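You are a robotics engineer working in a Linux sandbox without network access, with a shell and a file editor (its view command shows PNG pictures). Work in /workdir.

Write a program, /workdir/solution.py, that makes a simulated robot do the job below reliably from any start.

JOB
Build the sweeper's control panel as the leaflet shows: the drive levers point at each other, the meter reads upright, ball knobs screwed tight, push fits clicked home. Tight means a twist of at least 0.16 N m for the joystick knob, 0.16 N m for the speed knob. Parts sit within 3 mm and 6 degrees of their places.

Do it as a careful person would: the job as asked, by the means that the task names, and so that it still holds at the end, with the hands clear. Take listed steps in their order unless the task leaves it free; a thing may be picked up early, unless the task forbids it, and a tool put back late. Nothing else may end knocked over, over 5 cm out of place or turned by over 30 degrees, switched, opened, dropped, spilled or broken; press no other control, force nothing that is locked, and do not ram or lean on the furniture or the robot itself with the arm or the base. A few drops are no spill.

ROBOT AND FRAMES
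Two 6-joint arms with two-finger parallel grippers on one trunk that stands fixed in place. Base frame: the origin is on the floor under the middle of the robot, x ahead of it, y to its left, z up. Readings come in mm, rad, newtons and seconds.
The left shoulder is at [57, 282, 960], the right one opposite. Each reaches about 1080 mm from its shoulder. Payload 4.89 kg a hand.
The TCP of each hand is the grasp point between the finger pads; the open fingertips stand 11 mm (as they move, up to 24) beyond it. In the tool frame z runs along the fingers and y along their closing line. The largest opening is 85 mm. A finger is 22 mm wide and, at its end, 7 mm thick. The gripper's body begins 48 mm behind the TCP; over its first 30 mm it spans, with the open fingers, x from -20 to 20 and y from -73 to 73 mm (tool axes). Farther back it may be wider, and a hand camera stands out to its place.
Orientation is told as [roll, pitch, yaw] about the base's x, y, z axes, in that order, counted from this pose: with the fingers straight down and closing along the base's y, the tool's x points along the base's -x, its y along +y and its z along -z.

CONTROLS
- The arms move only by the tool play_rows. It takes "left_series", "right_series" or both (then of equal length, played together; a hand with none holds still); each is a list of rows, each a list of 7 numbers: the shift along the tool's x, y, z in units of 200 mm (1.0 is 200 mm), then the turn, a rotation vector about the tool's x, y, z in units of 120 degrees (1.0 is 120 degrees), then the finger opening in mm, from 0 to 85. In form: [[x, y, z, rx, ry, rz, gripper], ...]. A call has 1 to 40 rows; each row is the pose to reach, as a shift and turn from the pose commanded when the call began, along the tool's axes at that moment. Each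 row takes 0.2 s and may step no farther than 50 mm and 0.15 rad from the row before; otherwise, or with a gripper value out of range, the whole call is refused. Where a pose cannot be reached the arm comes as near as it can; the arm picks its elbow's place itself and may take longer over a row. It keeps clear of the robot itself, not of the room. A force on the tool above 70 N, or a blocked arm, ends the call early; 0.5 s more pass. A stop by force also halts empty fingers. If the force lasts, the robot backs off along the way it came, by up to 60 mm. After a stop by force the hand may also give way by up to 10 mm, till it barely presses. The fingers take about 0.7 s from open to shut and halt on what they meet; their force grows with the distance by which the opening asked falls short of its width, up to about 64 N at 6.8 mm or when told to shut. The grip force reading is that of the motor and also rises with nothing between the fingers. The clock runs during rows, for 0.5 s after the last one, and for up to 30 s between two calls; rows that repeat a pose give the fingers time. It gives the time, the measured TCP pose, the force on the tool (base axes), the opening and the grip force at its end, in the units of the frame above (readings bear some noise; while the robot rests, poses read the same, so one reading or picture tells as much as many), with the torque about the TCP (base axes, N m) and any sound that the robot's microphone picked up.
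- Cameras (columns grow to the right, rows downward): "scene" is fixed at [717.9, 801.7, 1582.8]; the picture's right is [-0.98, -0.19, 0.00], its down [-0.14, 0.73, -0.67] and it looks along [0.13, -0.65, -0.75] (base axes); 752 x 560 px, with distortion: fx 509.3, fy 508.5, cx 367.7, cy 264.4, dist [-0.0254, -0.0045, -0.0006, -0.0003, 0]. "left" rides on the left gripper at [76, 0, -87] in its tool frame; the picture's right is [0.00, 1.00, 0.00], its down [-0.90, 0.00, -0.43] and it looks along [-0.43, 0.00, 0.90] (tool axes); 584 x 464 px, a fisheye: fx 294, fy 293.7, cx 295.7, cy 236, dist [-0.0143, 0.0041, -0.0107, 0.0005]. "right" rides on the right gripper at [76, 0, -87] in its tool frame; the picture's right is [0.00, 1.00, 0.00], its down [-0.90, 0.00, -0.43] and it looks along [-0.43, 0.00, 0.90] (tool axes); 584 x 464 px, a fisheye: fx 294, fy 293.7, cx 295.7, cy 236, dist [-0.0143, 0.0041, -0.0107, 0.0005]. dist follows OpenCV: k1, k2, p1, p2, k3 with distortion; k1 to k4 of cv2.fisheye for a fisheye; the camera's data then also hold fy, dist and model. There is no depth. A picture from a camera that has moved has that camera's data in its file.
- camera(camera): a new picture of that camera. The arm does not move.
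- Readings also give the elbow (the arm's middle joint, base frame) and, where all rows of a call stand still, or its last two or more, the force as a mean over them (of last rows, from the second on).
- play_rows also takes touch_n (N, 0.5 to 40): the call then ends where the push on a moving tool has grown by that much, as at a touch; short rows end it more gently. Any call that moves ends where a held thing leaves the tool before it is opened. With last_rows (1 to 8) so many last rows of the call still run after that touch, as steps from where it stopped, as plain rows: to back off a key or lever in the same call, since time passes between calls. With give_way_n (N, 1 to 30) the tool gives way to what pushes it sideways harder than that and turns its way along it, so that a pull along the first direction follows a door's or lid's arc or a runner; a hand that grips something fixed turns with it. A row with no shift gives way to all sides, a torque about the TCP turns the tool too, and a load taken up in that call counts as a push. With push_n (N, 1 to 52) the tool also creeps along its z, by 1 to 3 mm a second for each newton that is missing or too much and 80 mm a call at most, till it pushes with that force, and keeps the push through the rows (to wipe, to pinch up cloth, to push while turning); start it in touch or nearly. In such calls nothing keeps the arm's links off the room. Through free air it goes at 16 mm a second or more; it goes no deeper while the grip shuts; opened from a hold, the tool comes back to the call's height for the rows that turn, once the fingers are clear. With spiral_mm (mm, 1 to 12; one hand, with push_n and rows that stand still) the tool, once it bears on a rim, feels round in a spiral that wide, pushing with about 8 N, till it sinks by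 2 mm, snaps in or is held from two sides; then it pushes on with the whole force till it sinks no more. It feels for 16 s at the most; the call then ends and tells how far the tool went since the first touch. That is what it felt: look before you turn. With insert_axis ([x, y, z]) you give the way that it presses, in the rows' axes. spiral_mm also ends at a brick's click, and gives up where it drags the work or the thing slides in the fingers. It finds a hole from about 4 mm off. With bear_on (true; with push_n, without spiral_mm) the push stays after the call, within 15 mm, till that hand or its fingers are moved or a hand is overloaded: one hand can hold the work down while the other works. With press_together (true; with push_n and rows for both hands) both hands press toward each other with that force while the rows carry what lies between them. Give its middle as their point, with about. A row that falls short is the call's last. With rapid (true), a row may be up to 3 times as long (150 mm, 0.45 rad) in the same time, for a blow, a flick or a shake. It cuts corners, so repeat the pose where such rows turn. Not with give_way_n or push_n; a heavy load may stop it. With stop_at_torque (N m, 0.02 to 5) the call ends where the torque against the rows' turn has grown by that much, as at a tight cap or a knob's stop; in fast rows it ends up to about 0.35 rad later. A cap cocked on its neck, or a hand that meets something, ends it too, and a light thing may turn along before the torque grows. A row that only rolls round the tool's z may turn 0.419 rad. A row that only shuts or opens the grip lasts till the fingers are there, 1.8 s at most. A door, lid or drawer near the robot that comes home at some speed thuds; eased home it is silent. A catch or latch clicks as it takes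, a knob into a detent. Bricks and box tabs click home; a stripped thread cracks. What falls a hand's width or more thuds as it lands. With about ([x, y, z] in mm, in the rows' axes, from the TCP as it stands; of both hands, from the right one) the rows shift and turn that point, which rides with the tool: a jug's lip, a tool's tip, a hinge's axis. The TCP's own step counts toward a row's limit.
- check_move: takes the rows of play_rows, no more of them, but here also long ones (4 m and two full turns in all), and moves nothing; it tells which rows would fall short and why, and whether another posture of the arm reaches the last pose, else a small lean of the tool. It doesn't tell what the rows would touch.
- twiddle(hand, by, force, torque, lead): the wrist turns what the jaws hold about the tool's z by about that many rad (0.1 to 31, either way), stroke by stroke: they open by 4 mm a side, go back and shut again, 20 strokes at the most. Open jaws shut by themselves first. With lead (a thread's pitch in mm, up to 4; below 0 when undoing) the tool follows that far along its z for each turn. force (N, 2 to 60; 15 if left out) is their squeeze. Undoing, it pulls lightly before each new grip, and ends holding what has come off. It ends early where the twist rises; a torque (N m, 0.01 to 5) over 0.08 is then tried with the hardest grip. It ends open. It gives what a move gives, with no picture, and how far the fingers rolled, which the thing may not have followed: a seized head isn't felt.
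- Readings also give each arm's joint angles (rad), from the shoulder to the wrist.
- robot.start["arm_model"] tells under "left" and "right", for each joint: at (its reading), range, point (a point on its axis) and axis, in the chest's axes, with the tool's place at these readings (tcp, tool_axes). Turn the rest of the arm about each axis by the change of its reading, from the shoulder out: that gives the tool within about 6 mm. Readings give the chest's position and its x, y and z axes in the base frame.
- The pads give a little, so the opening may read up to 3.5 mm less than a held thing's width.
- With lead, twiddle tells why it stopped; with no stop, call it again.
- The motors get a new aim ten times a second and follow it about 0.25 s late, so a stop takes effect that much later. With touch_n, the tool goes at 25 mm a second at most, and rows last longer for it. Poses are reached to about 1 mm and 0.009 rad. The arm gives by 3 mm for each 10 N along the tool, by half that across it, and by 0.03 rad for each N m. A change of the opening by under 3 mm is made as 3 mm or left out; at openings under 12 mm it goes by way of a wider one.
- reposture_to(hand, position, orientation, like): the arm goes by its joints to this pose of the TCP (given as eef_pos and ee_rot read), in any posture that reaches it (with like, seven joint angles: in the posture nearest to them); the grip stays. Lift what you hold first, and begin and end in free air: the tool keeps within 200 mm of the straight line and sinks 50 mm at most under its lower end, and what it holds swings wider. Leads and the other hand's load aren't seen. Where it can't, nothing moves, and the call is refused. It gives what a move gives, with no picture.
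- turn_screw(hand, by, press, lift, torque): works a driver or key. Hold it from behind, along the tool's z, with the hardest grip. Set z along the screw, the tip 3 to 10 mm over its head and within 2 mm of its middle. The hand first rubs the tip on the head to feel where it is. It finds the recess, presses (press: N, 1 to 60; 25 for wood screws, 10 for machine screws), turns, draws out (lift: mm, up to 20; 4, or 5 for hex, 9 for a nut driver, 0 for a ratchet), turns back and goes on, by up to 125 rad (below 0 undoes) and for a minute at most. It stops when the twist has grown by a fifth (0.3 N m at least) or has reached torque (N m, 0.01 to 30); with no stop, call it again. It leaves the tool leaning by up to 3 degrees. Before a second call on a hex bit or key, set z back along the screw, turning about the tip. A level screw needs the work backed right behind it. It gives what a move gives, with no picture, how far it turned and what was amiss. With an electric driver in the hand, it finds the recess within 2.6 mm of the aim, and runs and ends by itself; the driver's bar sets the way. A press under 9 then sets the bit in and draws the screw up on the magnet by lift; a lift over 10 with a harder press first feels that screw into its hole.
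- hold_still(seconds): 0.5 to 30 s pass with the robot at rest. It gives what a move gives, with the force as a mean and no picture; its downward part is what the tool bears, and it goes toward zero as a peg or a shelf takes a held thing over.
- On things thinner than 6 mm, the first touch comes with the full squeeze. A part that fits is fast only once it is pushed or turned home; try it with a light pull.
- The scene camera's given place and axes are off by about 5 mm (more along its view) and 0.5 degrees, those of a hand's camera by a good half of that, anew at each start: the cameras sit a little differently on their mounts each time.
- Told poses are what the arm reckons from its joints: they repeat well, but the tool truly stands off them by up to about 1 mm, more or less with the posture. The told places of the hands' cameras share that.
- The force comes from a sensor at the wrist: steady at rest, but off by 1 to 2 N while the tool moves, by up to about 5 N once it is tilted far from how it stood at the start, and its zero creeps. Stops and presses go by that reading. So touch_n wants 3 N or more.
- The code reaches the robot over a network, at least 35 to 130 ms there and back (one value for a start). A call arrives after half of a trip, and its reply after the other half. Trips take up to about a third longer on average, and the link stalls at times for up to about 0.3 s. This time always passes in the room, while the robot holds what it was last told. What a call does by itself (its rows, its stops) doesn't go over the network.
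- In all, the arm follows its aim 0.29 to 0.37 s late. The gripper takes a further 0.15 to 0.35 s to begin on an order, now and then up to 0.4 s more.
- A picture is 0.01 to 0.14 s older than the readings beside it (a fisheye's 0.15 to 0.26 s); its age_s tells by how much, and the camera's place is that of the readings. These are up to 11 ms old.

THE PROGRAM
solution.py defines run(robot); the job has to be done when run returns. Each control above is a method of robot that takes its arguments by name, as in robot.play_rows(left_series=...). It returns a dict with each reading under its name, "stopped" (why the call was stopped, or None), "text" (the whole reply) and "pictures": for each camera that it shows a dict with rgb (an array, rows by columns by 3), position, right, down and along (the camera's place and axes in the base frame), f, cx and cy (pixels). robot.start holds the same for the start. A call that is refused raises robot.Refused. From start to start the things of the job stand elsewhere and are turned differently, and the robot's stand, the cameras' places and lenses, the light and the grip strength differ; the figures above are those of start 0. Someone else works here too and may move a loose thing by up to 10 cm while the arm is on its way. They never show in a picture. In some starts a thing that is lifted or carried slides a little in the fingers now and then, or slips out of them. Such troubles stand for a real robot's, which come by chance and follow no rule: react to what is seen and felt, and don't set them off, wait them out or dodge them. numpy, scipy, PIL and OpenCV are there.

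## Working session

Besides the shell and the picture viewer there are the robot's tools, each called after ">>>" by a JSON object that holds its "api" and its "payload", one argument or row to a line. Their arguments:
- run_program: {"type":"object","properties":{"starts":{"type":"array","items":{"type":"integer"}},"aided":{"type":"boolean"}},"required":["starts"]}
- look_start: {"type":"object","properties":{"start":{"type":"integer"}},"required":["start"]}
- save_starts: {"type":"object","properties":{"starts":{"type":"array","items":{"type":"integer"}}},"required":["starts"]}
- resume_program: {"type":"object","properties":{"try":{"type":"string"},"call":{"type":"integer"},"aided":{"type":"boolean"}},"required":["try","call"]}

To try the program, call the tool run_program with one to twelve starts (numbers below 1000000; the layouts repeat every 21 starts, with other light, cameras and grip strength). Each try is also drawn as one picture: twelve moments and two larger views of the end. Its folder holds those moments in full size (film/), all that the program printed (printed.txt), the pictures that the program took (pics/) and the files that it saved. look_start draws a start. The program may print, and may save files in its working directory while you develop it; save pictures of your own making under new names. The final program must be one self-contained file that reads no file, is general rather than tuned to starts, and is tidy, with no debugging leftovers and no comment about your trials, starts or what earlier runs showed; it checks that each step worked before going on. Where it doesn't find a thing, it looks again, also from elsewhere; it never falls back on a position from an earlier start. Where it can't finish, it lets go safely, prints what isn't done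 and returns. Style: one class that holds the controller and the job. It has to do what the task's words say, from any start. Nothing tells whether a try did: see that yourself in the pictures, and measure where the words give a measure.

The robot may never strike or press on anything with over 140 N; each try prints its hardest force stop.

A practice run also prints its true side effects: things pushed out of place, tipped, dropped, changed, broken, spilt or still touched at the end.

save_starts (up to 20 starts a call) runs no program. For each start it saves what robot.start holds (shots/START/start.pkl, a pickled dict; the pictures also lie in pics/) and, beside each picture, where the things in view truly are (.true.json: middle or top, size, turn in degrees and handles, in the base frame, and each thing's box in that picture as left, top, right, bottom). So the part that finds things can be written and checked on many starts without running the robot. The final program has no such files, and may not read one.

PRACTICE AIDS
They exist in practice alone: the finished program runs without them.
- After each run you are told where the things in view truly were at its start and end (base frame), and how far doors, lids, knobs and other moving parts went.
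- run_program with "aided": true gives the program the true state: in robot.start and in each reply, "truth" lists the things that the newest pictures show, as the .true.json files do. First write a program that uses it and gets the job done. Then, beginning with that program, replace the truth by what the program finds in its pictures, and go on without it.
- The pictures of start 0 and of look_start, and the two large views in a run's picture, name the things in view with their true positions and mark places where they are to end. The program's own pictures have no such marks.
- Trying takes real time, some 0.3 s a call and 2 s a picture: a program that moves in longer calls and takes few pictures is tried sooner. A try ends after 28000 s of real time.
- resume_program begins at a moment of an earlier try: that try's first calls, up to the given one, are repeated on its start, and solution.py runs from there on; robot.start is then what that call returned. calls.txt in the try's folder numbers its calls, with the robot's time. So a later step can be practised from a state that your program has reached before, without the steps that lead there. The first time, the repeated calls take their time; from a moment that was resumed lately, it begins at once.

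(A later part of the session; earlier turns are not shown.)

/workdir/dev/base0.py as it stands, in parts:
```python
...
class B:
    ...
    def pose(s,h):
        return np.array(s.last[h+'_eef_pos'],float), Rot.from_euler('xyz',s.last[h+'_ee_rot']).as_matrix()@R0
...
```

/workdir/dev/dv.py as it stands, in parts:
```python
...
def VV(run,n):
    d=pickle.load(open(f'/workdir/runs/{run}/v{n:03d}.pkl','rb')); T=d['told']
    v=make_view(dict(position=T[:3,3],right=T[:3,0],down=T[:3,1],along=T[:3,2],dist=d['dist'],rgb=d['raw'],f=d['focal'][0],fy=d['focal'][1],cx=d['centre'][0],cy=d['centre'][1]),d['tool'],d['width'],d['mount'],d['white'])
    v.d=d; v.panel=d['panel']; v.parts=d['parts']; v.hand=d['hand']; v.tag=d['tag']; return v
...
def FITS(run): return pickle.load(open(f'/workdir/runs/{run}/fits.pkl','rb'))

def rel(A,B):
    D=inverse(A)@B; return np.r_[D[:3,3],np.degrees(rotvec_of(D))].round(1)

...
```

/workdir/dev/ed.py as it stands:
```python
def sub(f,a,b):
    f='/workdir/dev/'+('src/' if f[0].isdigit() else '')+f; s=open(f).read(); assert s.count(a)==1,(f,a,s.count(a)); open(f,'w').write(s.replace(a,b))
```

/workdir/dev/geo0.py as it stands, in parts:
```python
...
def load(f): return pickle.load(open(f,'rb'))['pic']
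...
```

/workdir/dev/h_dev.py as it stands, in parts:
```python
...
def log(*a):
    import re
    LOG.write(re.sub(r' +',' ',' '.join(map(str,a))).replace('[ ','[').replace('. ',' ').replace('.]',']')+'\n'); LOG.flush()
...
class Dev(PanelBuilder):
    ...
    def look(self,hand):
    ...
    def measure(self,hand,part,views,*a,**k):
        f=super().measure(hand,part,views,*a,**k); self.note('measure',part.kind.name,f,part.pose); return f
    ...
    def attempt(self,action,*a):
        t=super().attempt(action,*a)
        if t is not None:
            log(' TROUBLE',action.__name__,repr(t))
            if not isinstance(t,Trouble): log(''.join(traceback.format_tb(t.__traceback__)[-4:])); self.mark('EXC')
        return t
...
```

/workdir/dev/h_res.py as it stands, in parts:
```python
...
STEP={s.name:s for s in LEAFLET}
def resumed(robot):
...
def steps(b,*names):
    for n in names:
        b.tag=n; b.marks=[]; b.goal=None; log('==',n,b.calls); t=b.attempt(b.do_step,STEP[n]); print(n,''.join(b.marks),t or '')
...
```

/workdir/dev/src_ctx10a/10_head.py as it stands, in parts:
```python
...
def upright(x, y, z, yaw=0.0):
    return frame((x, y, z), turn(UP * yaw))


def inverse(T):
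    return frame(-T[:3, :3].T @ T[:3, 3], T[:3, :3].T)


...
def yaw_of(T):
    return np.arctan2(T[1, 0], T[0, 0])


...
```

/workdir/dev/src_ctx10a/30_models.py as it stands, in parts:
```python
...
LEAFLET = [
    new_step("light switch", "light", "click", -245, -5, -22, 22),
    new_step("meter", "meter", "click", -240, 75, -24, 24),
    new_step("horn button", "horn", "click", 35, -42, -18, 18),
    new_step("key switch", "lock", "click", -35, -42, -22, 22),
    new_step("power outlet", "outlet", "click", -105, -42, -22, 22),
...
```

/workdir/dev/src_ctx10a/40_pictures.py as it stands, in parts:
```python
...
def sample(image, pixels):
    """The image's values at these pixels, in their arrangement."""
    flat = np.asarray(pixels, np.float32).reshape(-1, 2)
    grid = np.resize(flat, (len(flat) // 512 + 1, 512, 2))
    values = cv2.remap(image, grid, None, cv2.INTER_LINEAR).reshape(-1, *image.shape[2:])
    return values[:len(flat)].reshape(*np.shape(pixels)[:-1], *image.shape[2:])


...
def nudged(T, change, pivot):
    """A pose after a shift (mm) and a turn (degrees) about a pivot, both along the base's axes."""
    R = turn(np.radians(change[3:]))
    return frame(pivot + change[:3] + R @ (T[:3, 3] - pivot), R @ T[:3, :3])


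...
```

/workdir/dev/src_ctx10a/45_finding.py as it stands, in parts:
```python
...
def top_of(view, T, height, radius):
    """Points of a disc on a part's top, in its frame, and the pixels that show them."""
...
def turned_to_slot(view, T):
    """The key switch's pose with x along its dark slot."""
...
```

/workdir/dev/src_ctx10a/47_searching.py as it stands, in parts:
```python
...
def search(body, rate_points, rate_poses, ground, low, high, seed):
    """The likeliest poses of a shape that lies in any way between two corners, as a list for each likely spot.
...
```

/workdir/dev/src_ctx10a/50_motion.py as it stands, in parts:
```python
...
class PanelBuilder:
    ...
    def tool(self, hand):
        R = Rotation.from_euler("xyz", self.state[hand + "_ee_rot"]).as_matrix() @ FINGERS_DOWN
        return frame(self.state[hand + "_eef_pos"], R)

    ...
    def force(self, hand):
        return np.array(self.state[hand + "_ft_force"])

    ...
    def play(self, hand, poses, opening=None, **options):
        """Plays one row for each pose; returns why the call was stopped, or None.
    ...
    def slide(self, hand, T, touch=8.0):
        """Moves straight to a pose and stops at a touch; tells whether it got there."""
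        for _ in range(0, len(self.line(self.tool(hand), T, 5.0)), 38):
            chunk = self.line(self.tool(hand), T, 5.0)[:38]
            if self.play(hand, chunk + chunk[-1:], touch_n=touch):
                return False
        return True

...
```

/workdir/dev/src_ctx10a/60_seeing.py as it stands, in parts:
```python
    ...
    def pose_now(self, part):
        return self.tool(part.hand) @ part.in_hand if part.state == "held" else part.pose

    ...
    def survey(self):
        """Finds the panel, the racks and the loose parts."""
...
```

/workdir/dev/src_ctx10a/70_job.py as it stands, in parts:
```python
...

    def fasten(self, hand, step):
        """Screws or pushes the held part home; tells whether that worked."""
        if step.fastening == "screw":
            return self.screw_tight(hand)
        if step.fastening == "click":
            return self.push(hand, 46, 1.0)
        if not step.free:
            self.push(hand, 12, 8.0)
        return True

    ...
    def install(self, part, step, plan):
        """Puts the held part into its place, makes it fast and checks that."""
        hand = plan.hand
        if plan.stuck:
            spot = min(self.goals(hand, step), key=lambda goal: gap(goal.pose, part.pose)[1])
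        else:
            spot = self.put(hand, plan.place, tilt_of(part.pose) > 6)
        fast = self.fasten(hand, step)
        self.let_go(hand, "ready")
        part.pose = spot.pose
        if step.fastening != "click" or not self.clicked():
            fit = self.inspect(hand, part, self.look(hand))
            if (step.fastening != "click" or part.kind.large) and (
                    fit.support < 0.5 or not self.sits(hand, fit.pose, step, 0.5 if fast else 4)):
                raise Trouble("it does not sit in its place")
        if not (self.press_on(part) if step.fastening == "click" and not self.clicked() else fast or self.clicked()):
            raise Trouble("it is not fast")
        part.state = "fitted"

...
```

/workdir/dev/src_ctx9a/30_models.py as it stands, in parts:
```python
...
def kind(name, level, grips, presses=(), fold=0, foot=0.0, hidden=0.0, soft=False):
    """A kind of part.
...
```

View /tmp/m.png

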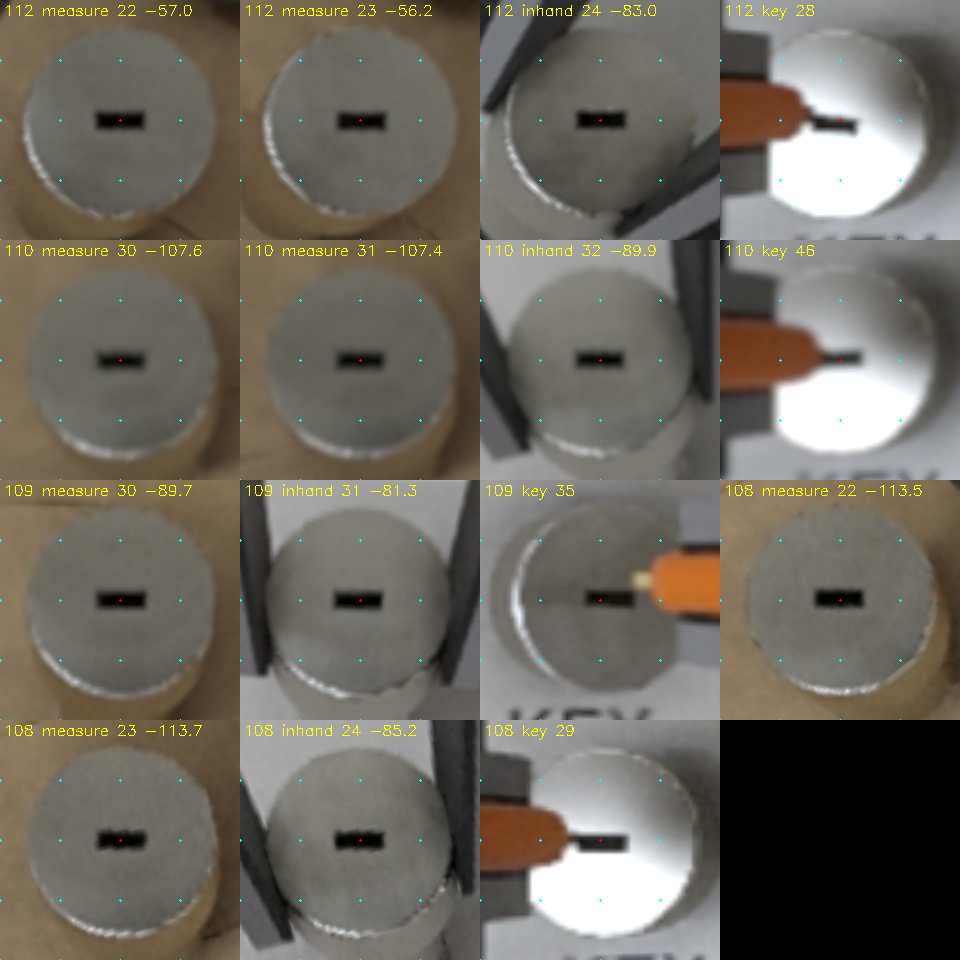

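```bash
cd /workdir/dev; export OMP_NUM_THREADS=1 OPENBLAS_NUM_THREADS=1; cat > t58.py <<'E'
from dv import *
import os,re
for run in sorted(glob.glob('/workdir/runs/02[59]_start*')):
    run=os.path.basename(run); F=FITS(run)
    ih=[(n,T,T0) for w,name,n,T,T0 in F if name=='lock' and w=='inhand']
    if not ih: continue
    n,T,T0=ih[-1]
    txt=open(f'/workdir/runs/{run}/log.txt').read()
    sup=re.search(rf'inhand v{n} .* s ([0-9.]+) w ([0-9.]+)',txt).groups()
    out=[]
    for m in range(n+1,n+25):
        if not os.path.exists(f'/workdir/runs/{run}/v{m:03d}.pkl'): break
        v=VV(run,m); L=[X for k,X,st in v.parts if k=='lock'][0]
        if [st for k,X,st in v.parts if k=='key'][0]=='fitted': break
        d=np.linalg.norm(v.pose[:3,3]-L[:3,3])
        if d>220: continue
        X=turned_to_slot(v,L)
        if X is not L: out.append(f'{m}:{v.tag[:6]} d{d:.0f} {rel(L,X)[5]:+.1f}')
    tl=VV(run,n).tool
    print(run,'inhand',rel(T0,T),sup,'toolyaw-lock',round((np.degrees(yaw_of(tl)-yaw_of(T))+90)%180-90),out)
E
python t58.py; sed -n 1,204p src/50_motion.py
```

```text
025_start100 inhand [-0.4  0.1 -0.1 -0.2  0.  -0.3] ('0.77', '32.0') toolyaw-lock -90 ['25:power  d185 -0.0', '27:igniti d192 -4.4']
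025_start101 inhand [0.2 0.  0.2 0.2 0.  1.6] ('0.87', '31.5') toolyaw-lock -77 ['25:power  d187 -0.1', '26:power  d172 -1.5', '28:igniti d196 -6.9']
025_start102 inhand [-0.7 -0.2 -0.1 -0.   0.   0.6] ('0.77', '31.6') toolyaw-lock -75 ['34:power  d176 +0.5', '35:power  d163 +0.9', '37:igniti d187 +5.9']
025_start103 inhand [ 0.4  0.6  0.2 -0.  -0.   1. ] ('0.58', '31.9') toolyaw-lock 89 ['25:power  d180 +0.1', '27:igniti d191 +1.1']
025_start104 inhand [ 0.5 -0.3  0.4 -0.2 -0.1  0. ] ('0.85', '31.6') toolyaw-lock -75 ['34:power  d187 +1.1', '36:igniti d193 -1.6']
025_start105 inhand [ 0.2 -0.  -0.  -0.1  0.1 -0. ] ('0.87', '32.0') toolyaw-lock 90 ['25:power  d182 +0.5', '27:igniti d190 +5.7']
025_start106 inhand [ 0.  -0.1  0.5  0.5  0.1  0.2] ('0.81', '31.5') toolyaw-lock -75 ['26:power  d178 -0.4', '27:power  d164 -0.2', '29:igniti d184 -6.7']
025_start107 inhand [ 0.4  0.1  0.  -0.1  0.   1.4] ('0.77', '31.9') toolyaw-lock 89 ['25:power  d181 +1.0', '27:igniti d191 -1.4']
029_start108 inhand [-0.5  0.2  0.2  0.2  0.1  0.1] ('0.87', '31.6') toolyaw-lock -75 ['26:power  d188 +0.3', '27:power  d175 +0.4', '29:igniti d195 -4.6']
029_start109 inhand [-0.7  0.1 -0.2 -0.1  0.1  2.6] ('0.87', '32.1') toolyaw-lock 88 ['33:power  d184 -1.0', '35:igniti d192 -2.4']
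029_start110 inhand [-0.3  0.2  0.4  0.2  0.1 -0.6] ('0.76', '31.6') toolyaw-lock -75 ['39:power  d209 +4.9', '40:power  d163 +4.1', '44:power  d203 +4.2', '46:igniti d191 -3.3']
029_start111 inhand [-0.2  0.9  0.1 -0.2  0.   1.6] ('0.79', '32.0') toolyaw-lock 88 ['25:power  d184 -0.5', '27:igniti d190 +1.0']
029_start112 inhand [ 0.6  0.5  0.2 -0.   0.  -1.3] ('0.37', '31.2') toolyaw-lock 47 ['26:power  d191 -4.4', '28:igniti d191 -4.4']
029_start113 inhand [-0.2  0.5  0.2  0.   0.1 -0.8] ('0.81', '32.0') toolyaw-lock -89 ['25:power  d181 +0.6', '27:igniti d190 +0.5']
029_start114 inhand [-0.   0.1  0.3  0.2  0.  -0.1] ('0.80', '31.6') toolyaw-lock -75 ['26:power  d183 -0.0', '28:igniti d189 -2.7']
029_start115 inhand [ 0.4  0.3  0.  -0.1  0.   1.5] ('0.74', '32.1') toolyaw-lock 89 ['25:power  d185 -1.6', '27:igniti d193 -9.2']
029_start116 inhand [-0.5  0.6  0.1 -0.2  0.   1.8] ('0.79', '31.9') toolyaw-lock 88 ['34:power  d190 -2.5', '35:power  d180 -1.3', '37:igniti d191 +2.7']
029_start117 inhand [-0.1 -0.   0.  -0.   0.   1.8] ('0.82', '31.6') toolyaw-lock -77 ['26:power  d180 -0.5', '27:power  d166 -2.0', '29:igniti d187 -3.4']
class Trouble(Exception):
    """A step did not go as planned."""


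class PanelBuilder:
    """The controller and the job."""

    def __init__(self, robot):
        self.robot = robot
        self.state = dict(robot.start)
        self.sounds = ""
        self.arms = {hand: self.read_arm(hand) for hand in HANDS}
        self.opening = {hand: 85.0 for hand in HANDS}
        self.mount = {hand: np.zeros(6) for hand in HANDS}
        self.white = {hand: np.full(3, 128.0) for hand in HANDS}
        self.panel = {hand: None for hand in HANDS}
        self.panel_state = "known"
        self.parts = []
        self.fixtures = {}
        self.held = {hand: None for hand in HANDS}

    # ------------------------------------------------------------ arm model

    def read_arm(self, hand):
        model = self.state["arm_model"][hand]
        chest = frame(self.state["chest position"], np.array(self.state["chest axes"]).T)
        point, tcp = carry(chest, model["point"]), carry(chest, model["tcp"])
        axis = np.array(model["axis"]) @ chest[:3, :3].T
        along = chest[:3, :3] @ np.array(model["tool_axes"][2])
        hand_length = (tcp - point[5]) @ along
        wrist = tcp - hand_length * along
        links = [np.linalg.norm(np.cross(b - a, axis[1])) for a, b in ((point[1], point[3]), (point[3], point[4]))]
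        return Record(base=point[0], offset=(wrist - point[0]) @ axis[1], links=links, hand=hand_length,
                      knuckle=np.linalg.norm(wrist - point[5]), twist=model["range"][6][1])

    def posture(self, hand, p, along):
        """Where the wrist lies for a TCP and a direction of the fingers, and how much reach is left."""
        arm = self.arms[hand]
        wrist = p - arm.hand * along
        d = wrist - arm.base
        bearing = np.arctan2(d[1], d[0]) - np.arcsin(arm.offset / max(np.hypot(d[0], d[1]), abs(arm.offset)))
        ahead = np.array([np.cos(bearing), np.sin(bearing), 0.0])
        across = np.array([-ahead[1], ahead[0], 0.0])
        out = normal_to(along, across)
        knuckle = wrist - arm.knuckle * out
        spare = sum(arm.links) - np.hypot((knuckle - arm.base) @ ahead, knuckle[2] - arm.base[2])
        return Record(wrist=wrist, knuckle=knuckle, ahead=ahead, across=across, out=out,
                      side=normal_to(out, along), spare=spare)

    def forearm(self, hand, at):
        """The forearm's end and the elbow in a posture."""
        arm = self.arms[hand]
        end, (upper, lower) = at.knuckle - arm.offset * at.across, arm.links
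        way, length = unit(end - arm.base), sum(arm.links) - at.spare
        along = (length ** 2 + upper ** 2 - lower ** 2) / (2 * length)
        return end, arm.base + along * way + np.sqrt(max(upper ** 2 - along ** 2, 0)) * normal_to(way, at.across)

    def twist_at(self, hand, T, at=None):
        """The last joint's angle at a pose, whose posture may be given."""
        at = at or self.posture(hand, T[:3, 3], T[:3, 2])
        return np.arctan2(-T[:3, 0] @ at.side, -T[:3, 0] @ at.out)

    def reaches(self, hand, T, spare=3.0):
        """Whether a hand gets to a pose with its wrist well away from its stops and from the forearm."""
        at = self.posture(hand, T[:3, 3], T[:3, 2])
        ahead, outward, down = np.array([at.ahead, SIDE[hand] * at.across, -UP]) @ T[:3, 2]
        return (at.spare >= spare and down >= max(-ahead / 1.2, 0)
                and -1.6 * down - ahead < outward < 0.95 * down + 0.3 * ahead
                and abs(self.twist_at(hand, T, at)) < (self.arms[hand].twist - 0.06 if ahead < 1.4 * down else 2.2))

    def pose_of(self, hand, p, along, twist):
        """The tool pose with this last joint's angle, drawn in as far as the arm's reach asks for."""
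        along = unit(along)
        at = self.posture(hand, p, along)
        for _ in range(3):
            if at.spare < 1.9:
                p = p + (at.spare - 2) * at.ahead
                at = self.posture(hand, p, along)
        x = -np.cos(twist) * at.out - np.sin(twist) * at.side
        return frame(p, np.column_stack([x, np.cross(along, x), along]))

    def within_reach(self, hand, T):
        return self.pose_of(hand, T[:3, 3], T[:3, 2], self.twist_at(hand, T))

    # ------------------------------------------------------------ motion

    def tool(self, hand):
        R = Rotation.from_euler("xyz", self.state[hand + "_ee_rot"]).as_matrix() @ FINGERS_DOWN
        return frame(self.state[hand + "_eef_pos"], R)

    def width(self, hand):
        return self.state[hand + "_gripper_width"]

    def force(self, hand):
        return np.array(self.state[hand + "_ft_force"])

    def call(self, control, **arguments):
        reply = getattr(self.robot, control)(**arguments)
        self.state.update(reply)
        self.sounds += " ".join(line for line in reply["text"].splitlines() if line.startswith("heard")) + " "
        return reply

    def play(self, hand, poses, opening=None, **options):
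        """Plays one row for each pose; returns why the call was stopped, or None.

        Where a held part seems to have left but has only given way, the rest of the rows is played.
        """
        if opening is not None:
            self.opening[hand] = float(np.clip(opening, 0, 85))
        for _ in range(4):
            steps = [inverse(self.tool(hand)) @ T for T in poses]
            rows = [[*map(float, S[:3, 3] / 200), *map(float, rotvec_of(S) / np.radians(120)), self.opening[hand]]
                    for S in steps]
            stopped = self.call("play_rows", **{hand + "_series": rows}, **options)["stopped"]
            part = self.held[hand]
            if part is not None and not self.gripping(hand):
                part.pose, part.state, self.held[hand] = self.pose_now(part), "lost", None
                raise Trouble("it slipped out of the fingers")
            if "left the tool" not in (stopped or ""):
                break
            poses = poses[np.argmin([np.dot(gap(self.tool(hand), T), (1, 4)) for T in poses]):]
        return stopped

    def gripping(self, hand):
        return self.state[hand + "_grip_force"] > 4 and self.width(hand) > 3

    @staticmethod
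    def line(A, B, step=40.0):
        """Poses from A (left out) to B, a row apart."""
        distance, angle = gap(A, B)
        count = max(1, int(np.ceil(max(distance / step, angle / 7.5))))
        spin = rotvec_of(inverse(A) @ B)
        return [frame(A[:3, 3] + (B[:3, 3] - A[:3, 3]) * s, A[:3, :3] @ turn(spin * s))
                for s in np.arange(1, count + 1) / count]

    def sweep(self, hand, A, B, step=40.0):
        """Like line, but the last joint turns within its range."""
        twists = [self.twist_at(hand, T) for T in (A, B)]
        count = len(self.line(A, B, step))
        while True:
            path = [self.pose_of(hand, A[:3, 3] * (1 - s) + B[:3, 3] * s, A[:3, 2] * (1 - s) + B[:3, 2] * s,
                                 twists[0] * (1 - s) + twists[1] * s)
                    for s in np.linspace(0, 1, count + 1)]
            worst = max(gap(a, b)[1] for a, b in zip(path, path[1:]))
            if worst <= 7.5:
                return path
            count = int(np.ceil(count * worst / 7.4))

    def follow(self, hand, path, opening=None, rest=1):
        """Moves through free air along the poses, and makes sure that the last one is reached."""
        rows, last = [], self.tool(hand)
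        for T in path:
            rows += self.line(last, T, 45.0 if self.held[hand] is None else 25.0)
            last = T
        while rows:
            here, count = self.tool(hand), 1
            while count < min(len(rows), 36) and gap(here, rows[count])[1] < 165:
                count += 1
            chunk, rows = rows[:count], rows[count:]
            stopped = self.play(hand, self.line(here, chunk[0], 48.0) + chunk[1:] + chunk[-1:] * (0 if rows else rest),
                                opening)
            distance, angle = gap(self.tool(hand), chunk[-1])
            if stopped or distance > 15 or angle > 5:
                raise Trouble(f"the {hand} arm did not get through: {stopped or 'it fell short'}")

    def settle(self, hand, T, within=0.7):
        """Takes out what is left of a move's error."""
        for _ in range(2):
            distance, angle = gap(self.tool(hand), T)
            if distance < within and angle < 0.35:
                return
            self.follow(hand, [T])

    def grip(self, hand, opening, rows=3):
        return self.play(hand, [self.tool(hand)] * rows, opening)

    def slide(self, hand, T, touch=8.0):
        """Moves straight to a pose and stops at a touch; tells whether it got there."""
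        for _ in range(0, len(self.line(self.tool(hand), T, 5.0)), 38):
            chunk = self.line(self.tool(hand), T, 5.0)[:38]
            if self.play(hand, chunk + chunk[-1:], touch_n=touch):
                return False
        return True

    def push(self, hand, most, travel):
        """Presses down on what the hand touches, harder and harder, and eases off again.

        After a first firm push it ends at a click, at the force most, or where the hand has sunk by travel. Tells
        whether a click was heard.
        """
        start, zero, asked = self.tool(hand), self.force(hand)[2], 0.0
        give = (UP + start[2, 2] * start[:3, 2]) / 2
        while not asked or (not self.clicked() and self.force(hand)[2] - zero < most and asked < most + travel
                            and start[2, 3] - self.tool(hand)[2, 3] < travel):
            more = 3.5 if asked else 9.0
            asked += more
            if self.play(hand, [shifted(self.tool(hand), -more * give)] * 4):
                return self.clicked()
        self.play(hand, [shifted(start, asked * give + 2 * (self.tool(hand) - start)[:3, 3])] * 3)
        return self.clicked()

    def clicked(self):
        return "snap" in self.sounds
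```

```bash
cd /workdir/dev; cat h_res.py; cat mkstate.py; cat h_exp3.py; cat h_x.py | head -40; sed -n 95,108p ../runs/029_start112/calls.txt | cut -c1-200; cat build.py; sed -n 305,330p src/70_job.py
```

```text
import base64,zlib
STEP={s.name:s for s in LEAFLET}
def resumed(robot):
    S=pickle.loads(zlib.decompress(base64.b64decode(STATE)))
    if 'arm_model' not in robot.start: Dev.read_arm=lambda self,h: Record(**S['arms'][h])
    b=Dev(robot); b.mount,b.white,b.panel=S['mount'],S['white'],S['panel']
    b.fixtures={k:((KEY_BLOCK if k=='key' else RACKS[k].body),T) for k,T in S['fixtures'].items()}
    for (n,T,s),slot in zip(S['parts'],S['slots']):
        p=new_part(KINDS[n],slot,dict(lever='left',rest='left',bar='right').get(n)); p.pose,p.state=T,s; b.parts.append(p)
        if s=='fitted': p.step=min([q for q in LEAFLET if q.kind is p.kind],key=lambda q:gap(b.panel['left']@q.place,T)[0])
    b.opening={h:min(85,b.width(h)) for h in HANDS}; b.n=S['n']; b.calls=S['call']; b.tag=S['tag']
    return b
def steps(b,*names):
    for n in names:
        b.tag=n; b.marks=[]; b.goal=None; log('==',n,b.calls); t=b.attempt(b.do_step,STEP[n]); print(n,''.join(b.marks),t or '')
def tz(b,name):
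    for t in b.truth or []:
        if t['name']==name: log('   TRUTH',name,t['centre'],t.get('foot_top_z'))
import sys,pickle,base64,zlib
exec(open('/workdir/dev/dv.py').read())
run,n=sys.argv[1],int(sys.argv[2])
L=lambda k: pickle.load(open(f'/workdir/runs/{run}/v{k:03d}.pkl','rb'))
S=dict(mount={},white={},panel={})
for k in range(1,n+1):
    d=L(k)
    if d['tag']!='':
        for key in ('mount','white','panel'): S[key][d['hand']]=d[key]
        S.setdefault('slots',[T for _,T,_ in d['parts']])
S.update(parts=d['parts'],fixtures=d['fixtures'],arms={h:vars(a) for h,a in PanelBuilder(Record(start=ST)).arms.items()},n=n,call=d['call'],tag=d['tag'])
open('/workdir/dev/h_state.py','w').write('STATE=%r\n'%base64.b64encode(zlib.compress(pickle.dumps(S))).decode())
print('call',d['call'],d['tag'],d['hand'],[(nm,s) for nm,T,s in d['parts'] if s not in('ready','fitted')])
import re
CAP=1500; BRIEF=True
def setup(b,robot): pass
def run(robot):
    b=Dev(robot); out=[]; setup(b,robot)
    b.survey()
    for h in HANDS: log(h,show(b.panel[h]),b.mount[h])
    lost=[p.kind.name for p in b.parts if p.state=='lost']
    if lost: out.append('MISSING '+str(lost))
    for st in LEAFLET:
        b.tag=st.name; b.marks=[]; b.goal=None; log('==',st.name,b.calls,round(b.state['time']))
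        b.until=b.state['time']+CAP
        try:
            t=b.attempt(b.do_step,st)
            if t is None and st.name in REVIEW_AFTER:
                log('== review'); b.mark('R'); t=b.attempt(b.review)
        except Capped: t='capped'
        if t: b.mark(f'<FAILED {t}>')
        m=''.join(b.marks)
        if not BRIEF or re.sub(r'[!pR0-9]|side','',m): out.append(st.kind.name+':'+m)
        if t: break
    b.until=1e9
    for h in HANDS:
        b.tag='end'; P=b.panel[h]; x,y=carry(P,(-SIDE[h]*230,-10,0))[:2]; b.attempt(b.take_turn,h); b.attempt(b.look_from,h,x-30,y*SIDE[h],1000); b.attempt(b.park,h)
    log('##',' '.join(out)); print('done' if not t else 'STOPPED',' '.join(out))

def run(robot):
    b=resumed(robot); b.loud=True; h='right'
    bar=[p for p in b.parts if p.kind.name=='bar' and p.state!='fitted'][0]
    slide=b.slide
    def slow(hand,T,touch=8.0):
        if b.held[hand] is None or touch!=20: return slide(hand,T,touch)
        b.call('hold_still',seconds=0.5); log('  tq',b.state[h+'_ft_torque'],b.force(h))
        A=b.tool(hand)
        for z in (3,6,10,15,20,30,45):
            slide(hand,shifted(A,UP*z),20); b.call('hold_still',seconds=0.5); log('  z',z,b.force(h),b.state[h+'_ft_torque'])
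        return True
    b.slide=slow
    b.pick_up(bar,STEP['front grab bar'],True); b.look(h); b.look('left')
95 174.8 s play_rows
96 176.0 s play_rows
97 177.9 s play_rows
98 179.4 s play_rows
99 187.2 s play_rows
100 187.2 s camera
101 188.5 s play_rows
102 190.7 s play_rows
103 192.1 s play_rows
104 193.6 s play_rows
105 194.9 s play_rows
106 196.6 s play_rows
107 198.5 s play_rows
108 203.2 s play_rows
import sys,glob
src=''.join(open(f).read() for f in sorted(glob.glob('/workdir/dev/src/*.py')))
for a in sys.argv[1:]: src+='\n\n'+open('/workdir/dev/'+a).read()
open('/workdir/solution.py','w').write(src)
compile(src,'solution.py','exec')
            views = self.look_round(hand, self.middle_of(part), count=2, leans=(15, 25, 35), distances=(200, 260, 320))
            fit = max((self.inspect(hand, part, view) for view in views), key=lambda fit: fit.support * fit.seen)
            if fit.support < 0.5 or not self.sits(hand, fit.pose, part.step, -0.8):
                part.state = "unsure"
                self.do_step(part.step)

    def build(self):
        """Does the whole job, as far as it goes, and leaves the hands clear."""
        left = list(LEAFLET)
        trouble = self.attempt(self.survey)
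        while left and trouble is None:
            trouble = self.attempt(self.do_step, left[0])
            if trouble is None and left.pop(0).name in REVIEW_AFTER:
                trouble = self.attempt(self.review)
        for hand in HANDS:
            self.attempt(self.park, hand)
        done = [part.step.name for part in self.parts if part.state == "fitted"]
        undone = [step.name for step in LEAFLET if step.name not in done]
        print(f"Not done: {', '.join(undone)} ({trouble})" if undone else "The panel is built.")


def run(robot):
    PanelBuilder(robot).build()
```

```bash
cd /workdir/dev; export OMP_NUM_THREADS=1 OPENBLAS_NUM_THREADS=1; python mkstate.py 029_start112 23; cat > h_x.py <<'E'
def run(robot):
    b=resumed(robot); b.loud=True; h='right'
    lock=[p for p in b.parts if p.kind.name=='lock'][0]
    def see(tag):
        v=b.look(h); G=b.panel[h]@STEP['key switch'].place; T=b.pose_now(lock)
        X=turned_to_slot(v,T); print(tag,'slot vs goal',rel(G,X)[5],'believed',rel(G,T),'tq',b.state[h+'_ft_torque'],b.force(h))
        return (rel(G,X)[5]+90)%180-90
    fasten,lower,let_go=b.fasten,b.lower,b.let_go
    def lo(hand,d,t): see('before lower'); lower(hand,d,t)
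    def f(hand,step):
        see('before push'); r=fasten(hand,step); e=see('after push')
        T=b.tool(h); c=b.pose_now(lock)[:3,3]
        for k in (4,-4):
            T=b.tool(h); print(b.play(h,[nudged(T,np.r_[0,0,0,0,0,k*s/4],c) for s in (1,2,3,4,4,4)],stop_at_torque=0.15)); see('turned')
        return r
    def lg(hand,s): let_go(hand,s); see('let go')
    b.fasten,b.lower,b.let_go=f,lo,lg
    steps(b,'key switch')
E
python build.py h_dev.py h_state.py h_res.py h_x.py; grep -n "def nudged" -A6 src/40_pictures.py
```

```text
call 91 key switch right []
159:def nudged(T, change, pivot):
160-    """A pose after a shift (mm) and a turn (degrees) about a pivot, both along the base's axes."""
161-    R = turn(np.radians(change[3:]))
162-    return frame(pivot + change[:3] + R @ (T[:3, 3] - pivot), R @ T[:3, :3])
163-
164-
165-def fit_edges(views, body, arrange, count, reaches, blinds, spacing):
```

>>> {"api": "resume_program", "payload": {
  "try": "029_start112",
  "call": 91
}}

```text
start 112: the program ran to its end; ended at 204 s after 26 calls; force stops 0; side effects: none; picture: runs/030_start112/film.png
truly, at the start (base frame, mm): control panel middle [805.0, 6.0, 819.0], turned -82.0 degrees; drive lever middle [870.0, 477.0, 835.0], turned -88.0 degrees; lever seal middle [748.0, 510.0, 755.0], turned -71.0 degrees; drive lever middle [930.0, 479.0, 835.0], turned -88.0 degrees; lever seal middle [791.0, 366.0, 755.0], turned -68.0 degrees; joystick boot middle [838.0, -565.0, 769.0], turned -97.0 degrees; grab bar middle [1121.0, -216.0, 822.0], turned -89.0 degrees; grab bar middle [1052.0, -217.0, 822.0], turned -89.0 degrees; hand rest middle [990.0, 471.0, 812.0], turned -88.0 degrees; battery meter middle [653.0, 461.0, 767.0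], turned -79.0 degrees; light switch middle [675.0, 385.0, 768.0], turned -112.0 degrees; horn button middle [683.0, -335.0, 766.0], turned -87.0 degrees; key switch middle [704.0, -437.0, 766.0], turned -57.0 degrees; ignition key middle [726.0, -563.0, 775.0], turned -102.0 degrees; power outlet middle [810.0, -362.0, 765.0], turned -121.0 degrees; outlet cover middle [763.0, -435.0, 760.0], turned -104.0 degrees
truly, at the end (base frame, mm): control panel middle [805.0, 6.0, 819.0], turned -82.0 degrees; drive lever middle [870.0, 477.0, 835.0], turned -88.0 degrees; lever seal middle [748.0, 510.0, 755.0], turned -71.0 degrees; drive lever middle [930.0, 479.0, 835.0], turned -88.0 degrees; lever seal middle [791.0, 366.0, 755.0], turned -68.0 degrees; joystick boot middle [838.0, -565.0, 769.0], turned -97.0 degrees; grab bar middle [1121.0, -216.0, 822.0], turned -89.0 degrees; grab bar middle [1052.0, -217.0, 822.0], turned -89.0 degrees; hand rest middle [990.0, 471.0, 812.0], turned -88.0 degrees; battery meter middle [845.0, 254.0, 783.0], turned -81.0 degrees; light switch middle [765.0, 248.0, 786.0], turned -82.0 degrees; horn button middle [769.0, -35.0, 789.0], turned -63.0 degrees; key switch middle [759.0, 34.0, 784.0], turned -90.0 degrees; ignition key middle [726.0, -563.0, 775.0], turned -102.0 degrees; power outlet middle [810.0, -362.0, 765.0], turned -121.0 degrees; outlet cover middle [763.0, -435.0, 760.0], turned -104.0 degrees
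before lower slot vs goal -0.1 believed [ 0.5  0.5 19.7 -0.1 -0.  -0.2] tq [-0.05, -0.02, 0.01] [-0.1  0.4 -0.1]
before lower slot vs goal -4.9 believed [ 0.8  0.6 -0.  -0.2  0.  -0.1] tq [0.0, 0.01, 0.05] [ 1.1 -1.6  0.4]
before push slot vs goal -4.9 believed [ 0.8  0.6 -0.  -0.2  0.  -0.1] tq [-0.06, 0.03, 0.05] [0.5 0.  1.7]
after push slot vs goal -5.0 believed [ 0.9  0.7 -0.  -0.1 -0.  -0.1] tq [-0.09, 0.0, 0.08] [0.3 0.4 1.6]
stopped in row 4 (right hand): the torque grew by the amount asked; the commanded pose is now the measured one
turned slot vs goal -3.2 believed [ 0.9  0.7 -0.  -0.1 -0.   1.3] tq [-0.05, -0.09, 0.08] [-0.5  0.3  1.9]
None
turned slot vs goal -7.7 believed [ 1.   0.5 -0.  -0.1 -0.  -3.1] tq [-0.04, 0.01, 0.08] [-0.1  0.1  0.9]
let go slot vs goal -8.0 believed [ 1.   0.5 -0.  -0.1 -0.  -3.1] tq [-0.02, 0.01, 0.0] [0.1 0.2 0.7]
key switch !p18
```

```bash
cd /workdir/dev; export OMP_NUM_THREADS=1 OPENBLAS_NUM_THREADS=1; cat > t59.py <<'E'
from dv import *
import os,re
TR=pickle.load(open('truth21.pkl','rb'))
def slot2(view,T):
    points, pixels = top_of(view, T, 31, 8)
    if len(points) < 1000: return T
    light = sample(view.rgb, pixels).mean(1)
    dark = np.clip(np.dot(np.percentile(light,(2,30)),(0.35,0.65)) - light, 1e-9, None)
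    (a, b), (_, c) = np.cov(points.T, aweights=dark)
    return T @ upright(0, 0, 0, np.arctan2(2 * b, a - c) / 2)
E=[]
for run in sorted(glob.glob('/workdir/runs/02[0-9]_start*')):
    run=os.path.basename(run)
    if not os.path.exists(f'/workdir/runs/{run}/fits.pkl'): continue
    s=int(run.split('start')[1]); F=FITS(run); tr=TR[s%21]
    tr=tr if isinstance(tr,list) else list(tr.values())
    y=[t['yaw'] for t in tr if t['name']=='key switch']
    for w,name,n,T,T0 in F:
        if name=='lock' and w=='measure' and y and os.path.exists(f'/workdir/runs/{run}/v{n:03d}.pkl'):
            v=VV(run,n); e=[(np.degrees(yaw_of(f(v,T)))-y[0]+90)%180-90 for f in (turned_to_slot,slot2)]
            E.append(e)
E=np.array(E); print(len(E)); ok=np.abs(E).max(1)<8; print(E[ok].mean(0),E[ok].std(0),np.abs(E[ok]).max(0),E[~ok])
E
python t59.py; grep -n '"meter"\|"lock"' src/*.py | cut -c1-170; sed -n 128,180p src/30_models.py
```

```text
66
[0.38 0.37] [1.58 1.61] [5.65 5.74] [[-50.13 -50.13]
 [-49.75 -49.78]
 [-76.07 -18.74]
 [-49.69 -49.73]
 [ -9.2   -9.21]
 [ -9.56  -9.56]
 [-32.09 -31.97]
 [-32.18 -32.19]
 [ 12.4   12.46]
 [-48.38 -48.29]
 [-47.88 -47.9 ]
 [-82.    37.03]]
src/30_models.py:153:    new_kind("meter", 33, holds((0, 0, 32), all_round(58), 10, 25.5), thumbs((0, 0, 33.2), all_round(40)), fold=1),
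src/30_models.py:155:    new_kind("lock", 31, holds((0, 0, 30), all_round(31), 9, 23.5), thumbs((0, 0, 31), all_round(12)), fold=2),
src/30_models.py:223:    new_step("meter", "meter", "click", -240, 75, -24, 24),
src/30_models.py:225:    new_step("key switch", "lock", "click", -35, -42, -22, 22),
src/60_seeing.py:86:        yaws = np.radians(np.arange(-180, 0, 15)) if kind.fold and kind.name != "lock" else [-np.pi / 2]
src/60_seeing.py:182:            shifted(T, UP * rise) for T in spun(panel @ step.place, 8 if kind.name == "meter" else 1)
src/60_seeing.py:247:        if kind.name == "meter" and standing:
src/60_seeing.py:249:        if kind.name == "lock" and standing:
src/60_seeing.py:274:        if part.kind.name == "lock" and R[:, 2] @ T[:3, 2] < -0.9:
    lever=rounds((84, 20), (68, 20), (51, 20)) + flats(25, 16, 16) + globe(115, 150.5, 30)
    + [((x, 0, 122.2), 20, (1, 0, 0), False) for x in (45, 65, 85)],
    rest=[((0, 0, 99.7), 18, (1, 0, 0), False)]
    + [((x, 0, z), 18, (0, 0, 1), False) for x in (-52, 52) for z in (58, 38, 16)],
    bar=[((x, 0, 118.7), 20, (1, 0, 0), False) for x in (0, -30, 30, -60, 60, -90, 90)]
    + [((x, 0, z), 20, (0, 0, 1), False) for x in (-135, 135) for z in (70, 42)])


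def new_kind(name, level, grips, presses=(), fold=0, foot=0.0, hidden=0.0):
    """A kind of part.

    level is the height of its outline as seen from above, fold in how many ways it fits (0 for any), foot how
    high over the bench it is supplied, and hidden how much of it is then out of sight.
    """
    return Record(name=name, body=SHAPES[name], level=level, holds=grips, pinches=PINCHES[name], presses=presses,
                  fold=fold, foot=foot, hidden=hidden, soft=name == "boot", large=name in ("lever", "rest", "bar"),
                  ball=name in ("speed", "joystick"), topples=name in ("key", "lever"))


STEEP = (0, 5, 10, 15, 20, 25, 30, 35, 40, 45)
ROLLED = dict(pitches=(0, 10, 20), rolls=range(-70, 71, 5))
KINDS = {kind.name: kind for kind in [
    new_kind("light", 33,
             holds((0, 0, 30), both_ways(26, 90), 9, 23.3) + holds((0, 0, 30), both_ways(44), 9, 23.3, cost=3),
             thumbs((0, 0, 35.3), both_ways(0, 90) | both_ways(0)), fold=2),
    new_kind("meter", 33, holds((0, 0, 32), all_round(58), 10, 25.5), thumbs((0, 0, 33.2), all_round(40)), fold=1),
    new_kind("horn", 31, holds((0, 0, 26), all_round(28), 9, 19.3), thumbs((0, 0, 31.2), all_round(0))),
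    new_kind("lock", 31, holds((0, 0, 30), all_round(31), 9, 23.5), thumbs((0, 0, 31), all_round(12)), fold=2),
    new_kind("outlet", 28, holds((0, 0, 29), all_round(34), 9, 23.5), thumbs((0, 0, 30), all_round(20))),
    new_kind("key", 32, holds((0, 0, 31), both_ways(7.6), 12, 18, STEEP), thumbs((0, 0, 41.5), both_ways(0, 90)),
             fold=2, foot=4, hidden=15),
    new_kind("cover", 17, holds((0, 0, 18), all_round(30), 9, 10.3), thumbs((0, 0, 19), all_round(12))),
    new_kind("boot", 10, holds((0, 0, 4.5), all_round(54), 6, 1.5, (0, 4))),
    new_kind("seal", 8, [hold for x in (-17.2, 17.2) for hold in holds((x, 0, 9), both_ways(7.3, 90), 9, 3, (0, 4, 8))],
             fold=2),
    new_kind("speed", 12.5, holds((0, 0, 12.5), all_round(29), 8, 1.5, (0, 2, 4, 6, 8, 12))),
    new_kind("joystick", 15, holds((0, 0, 15), all_round(34), 9, 1.5, (0, 2, 4, 6, 8, 12))),
    new_kind("brake", 30,
             holds((0, 0, 27), both_ways(16), 12, 5, STEEP)
             + holds((0, 0, 27), both_ways(45, 90), 9, 5, STEEP, cost=12),
             thumbs((0, 0, 34.2), both_ways(14, 90)), fold=2),
    new_kind("broom", 21, holds((0, 0, 19), all_round(31), 10, 3, STEEP[:6]), thumbs((0, 0, 23.5), all_round(12))),
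    new_kind("lever", 120,
             holds((0, 0, 84), all_round(20), 14, 40, STEEP + (55, 65))
             + holds((1, 0, 98), both_ways(20), 16, 40, STEEP, (-10, 0, 10), cost=4)
             + holds((6, 0, 109), both_ways(20), 16, 40, STEEP, (-20, -10, 0, 10, 20), cost=10),
             fold=1, foot=2.3, hidden=38),
    new_kind("rest", 97, holds((0, 0, 99.7), both_ways(18), 16, **ROLLED), thumbs((0, 0, 109), both_ways(14, 90)),
             fold=2, foot=6, hidden=35),
    new_kind("bar", 118,
             [hold for x, depth in product((0, -25, 25, -50, 50, -75, 75), (16, 10))
              for hold in holds((x, 0, 118.7), both_ways(20), depth, cost=abs(x) / 5 + 16 - depth, **ROLLED)],
             thumbs((0, 0, 129), both_ways(14, 90)), fold=2, foot=6, hidden=28)]}
```

```bash
cd /workdir/dev; export OMP_NUM_THREADS=1 OPENBLAS_NUM_THREADS=1; cat > /tmp/e.py <<'E'
exec(open('ed.py').read())
sub('70_job.py','''    def fasten(self, hand, step):''','''    def square_up(self, hand, spot):
        """Turns a round part in its hole to the direction of its place, as it may roll in the fingers on a rim."""
        part = self.held[hand]
        for _ in range(3):
            part.pose = self.pose_now(part)
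            fit = self.measure(hand, part, [self.look(hand)])
            off = np.degrees(yaw_of(inverse(spot.pose) @ fit.pose))
            if fit.support < 0.25 or not 1.5 < abs(off) < 30:
                return
            self.slide(hand, nudged(self.tool(hand), np.r_[0, 0, 0, 0, 0, -off], part.pose[:3, 3]))

    def fasten(self, hand, step):''')
sub('70_job.py','''        fast = self.fasten(hand, step)
''','''        if part.kind.name in ("meter", "lock"):
            self.square_up(hand, spot)
        fast = self.fasten(hand, step)
''')
E
python /tmp/e.py; cat > h_x.py <<'E'
def run(robot):
    b=resumed(robot); b.loud=True
    steps(b,'key switch')
E
python build.py h_dev.py h_state.py h_res.py h_x.py
```

```text
(no output)
```

>>> {"api": "resume_program", "payload": {
  "try": "029_start112",
  "call": 91
}}

```text
start 112: the program ran to its end; ended at 201 s after 19 calls; force stops 0; side effects: none; picture: runs/031_start112/film.png
truly, at the start (base frame, mm): control panel middle [805.0, 6.0, 819.0], turned -82.0 degrees; drive lever middle [870.0, 477.0, 835.0], turned -88.0 degrees; lever seal middle [748.0, 510.0, 755.0], turned -71.0 degrees; drive lever middle [930.0, 479.0, 835.0], turned -88.0 degrees; lever seal middle [791.0, 366.0, 755.0], turned -68.0 degrees; joystick boot middle [838.0, -565.0, 769.0], turned -97.0 degrees; grab bar middle [1121.0, -216.0, 822.0], turned -89.0 degrees; grab bar middle [1052.0, -217.0, 822.0], turned -89.0 degrees; hand rest middle [990.0, 471.0, 812.0], turned -88.0 degrees; battery meter middle [653.0, 461.0, 767.0], turned -79.0 degrees; light switch middle [675.0, 385.0, 768.0], turned -112.0 degrees; horn button middle [683.0, -335.0, 766.0], turned -87.0 degrees; key switch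 middle [704.0, -437.0, 766.0], turned -57.0 degrees; ignition key middle [726.0, -563.0, 775.0], turned -102.0 degrees; power outlet middle [810.0, -362.0, 765.0], turned -121.0 degrees; outlet cover middle [763.0, -435.0, 760.0], turned -104.0 degrees
truly, at the end (base frame, mm): control panel middle [805.0, 6.0, 819.0], turned -82.0 degrees; drive lever middle [870.0, 477.0, 835.0], turned -88.0 degrees; lever seal middle [748.0, 510.0, 755.0], turned -71.0 degrees; drive lever middle [930.0, 479.0, 835.0], turned -88.0 degrees; lever seal middle [791.0, 366.0, 755.0], turned -68.0 degrees; joystick boot middle [838.0, -565.0, 769.0], turned -97.0 degrees; grab bar middle [1121.0, -216.0, 822.0], turned -89.0 degrees; grab bar middle [1052.0, -217.0, 822.0], turned -89.0 degrees; hand rest middle [990.0, 471.0, 812.0], turned -88.0 degrees; battery meter middle [845.0, 254.0, 783.0], turned -81.0 degrees; light switch middle [765.0, 248.0, 786.0], turned -82.0 degrees; horn button middle [769.0, -35.0, 789.0], turned -63.0 degrees; key switch middle [759.0, 34.0, 784.0], turned -82.0 degrees; ignition key middle [726.0, -563.0, 775.0], turned -102.0 degrees; power outlet middle [810.0, -362.0, 765.0], turned -121.0 degrees; outlet cover middle [763.0, -435.0, 760.0], turned -104.0 degrees
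key switch !p15
```

```bash
cd /workdir/dev; cat ../runs/031_start112/log.txt | cut -c1-160; sed -n 220,245p src/30_models.py; cat > h_x.py <<'E'
def run(robot):
    b=Dev(robot); b.survey()
    for st in LEAFLET:
        if st.kind.name in ('meter','lock'):
            b.tag=st.name; b.marks=[]; b.goal=None; log('==',st.name,b.calls); print(b.attempt(b.do_step,st),''.join(b.marks))
E
python build.py h_dev.py h_x.py
```

```text
== key switch 91
 plan right part [705.4 -436.7 750 -57 0 ] tool [705.4 -436.7 797.3] z [0 0 -10] w31 pt(0, 0, 30) -> GOAL [759.1 34.6 768 -81.7 0 ] depth 22 cost 4 cpu 0.2
 [92 171s] play [705.5 -437.5 819 ] F [0.5 0.3 1.3] w 47.3 g 0.0 
 measure v24 d=[0.3 -0.4 0 0 0 0.4] n73 s 0.73 a 0.99 
 [94 172s] play [705 -436.9 818.9] F [0.1 0.3 0.7] w 47.3 g 0.2 
 [95 173s] play [705 -437 819] F [-0.7 -0.4 0.8] w 47.3 g 0.1 
 [96 175s] play touch=8 [705.8 -437.5 796.6] F [0.1 0.2 1 ] w 47.3 g 0.1 
 [97 176s] play [704.7 -436.9 798 ] F [-0.2 0 0.8] w 47.3 g 0.1 
 [98 178s] play [705.6 -437.4 797 ] F [-1 0.2 0.7] w 47.3 g 0.1 
 [99 180s] play [705.6 -437.4 797.1] F [-0.9 0.5 0.6] w 31.2 g 58.5 
 [100 182s] play touch=20 [705.7 -437.5 806.7] F [0.3 0 -0.7] w 31.2 g 58.2 
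 [101 189s] play [760.4 35.3 849.8] F [-0.1 -0.3 0.3] w 31.2 g 58.9 
 inhand v25 d=[-0.4 -0 0.1 0.2 -0.1 -0.7] n57 s 0.49 w 31.2 tilt 0 views 1
 [103 191s] play [0.4 0.3 27.9 -0.1 -0.1 -0.1] F [-0.5 0.7 -0.2] w 31.2 g 58.5 
 [104 193s] play touch=5 [0.1 0.2 1.4 -0.1 -0.1 -0.1] F [-0.5 -0.1 1.5] w 31.2 g 58.8 row 8 (right): touch
 [105 194s] play touch=8 [0 0.3 1.3 -0.1 -0.1 -0.1] F [-0.6 -0.1 1.9] w 31.2 g 58.8 row 3 (right): touch
 measure v26 d=[0.9 -0 -0 -0 0 -0.3] n59 s 0.55 a 0.96 
 [107 196s] play [-0 0.4 -0.1 0 -0 0 ] F [-3.6 -1.9 15.4] w 31.2 g 58.6 heard: snap
 [108 197s] play [-0 0.4 -0.1 0 -0 0 ] F [-0.2 -0.3 0.9] w 31.2 g 57.8 
 push (46, 1.0) 15
 [109 199s] play [760.1 33.6 814.6] F [-0.4 -0.5 1.4] w 39.6 g 0.0 
 [110 201s] play touch=12 [760.1 33.8 835.7] F [-0.3 -0.1 0.1] w 39.6 g 0.0 

LEAFLET = [
    new_step("light switch", "light", "click", -245, -5, -22, 22),
    new_step("meter", "meter", "click", -240, 75, -24, 24),
    new_step("horn button", "horn", "click", 35, -42, -18, 18),
    new_step("key switch", "lock", "click", -35, -42, -22, 22),
    new_step("power outlet", "outlet", "click", -105, -42, -22, 22),
    new_step("ignition key", "key", "click", -35, -42, -6, 15),
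    new_step("outlet cover", "cover", "click", -105, -42, 0, 9),
    new_step("joystick boot", "boot", "plain", 200, -10, 0, 98, free=42),
    new_step("left seal", "seal", "plain", -170, 0, 0, 7, free=3.5),
    new_step("right seal", "seal", "plain", 100, 0, 0, 7, free=3.5),
    new_step("speed knob", "speed", "screw", 165, 85, 40, 12),
    new_step("joystick knob", "joystick", "screw", 200, -10, 86, 12),
    new_step("brake handle", "brake", "click", -245, -90, 26, 18),
    new_step("broom knob", "broom", "click", 240, 85, 18, 12),
    new_step("right drive lever", "lever", "plain", 100, 0, -31, 38, 180),
    new_step("left drive lever", "lever", "plain", -170, 0, -31, 38),
    new_step("hand rest", "rest", "click", 200, -85, -28, 28),
    new_step("back grab bar", "bar", "click", -35, 85, -27, 27),
    new_step("front grab bar", "bar", "click", -35, -85, -27, 27)]
REVIEW_AFTER = "broom knob", "front grab bar"

# Viewpoints, as x, y toward the hand's side, z, yaw and pitch.
BENCH_LOOKS = dict(left=[(740, 400, 920)], right=[(820, 500, 920), (740, 380, 920)])
RACK_LOOKS = dict(
```

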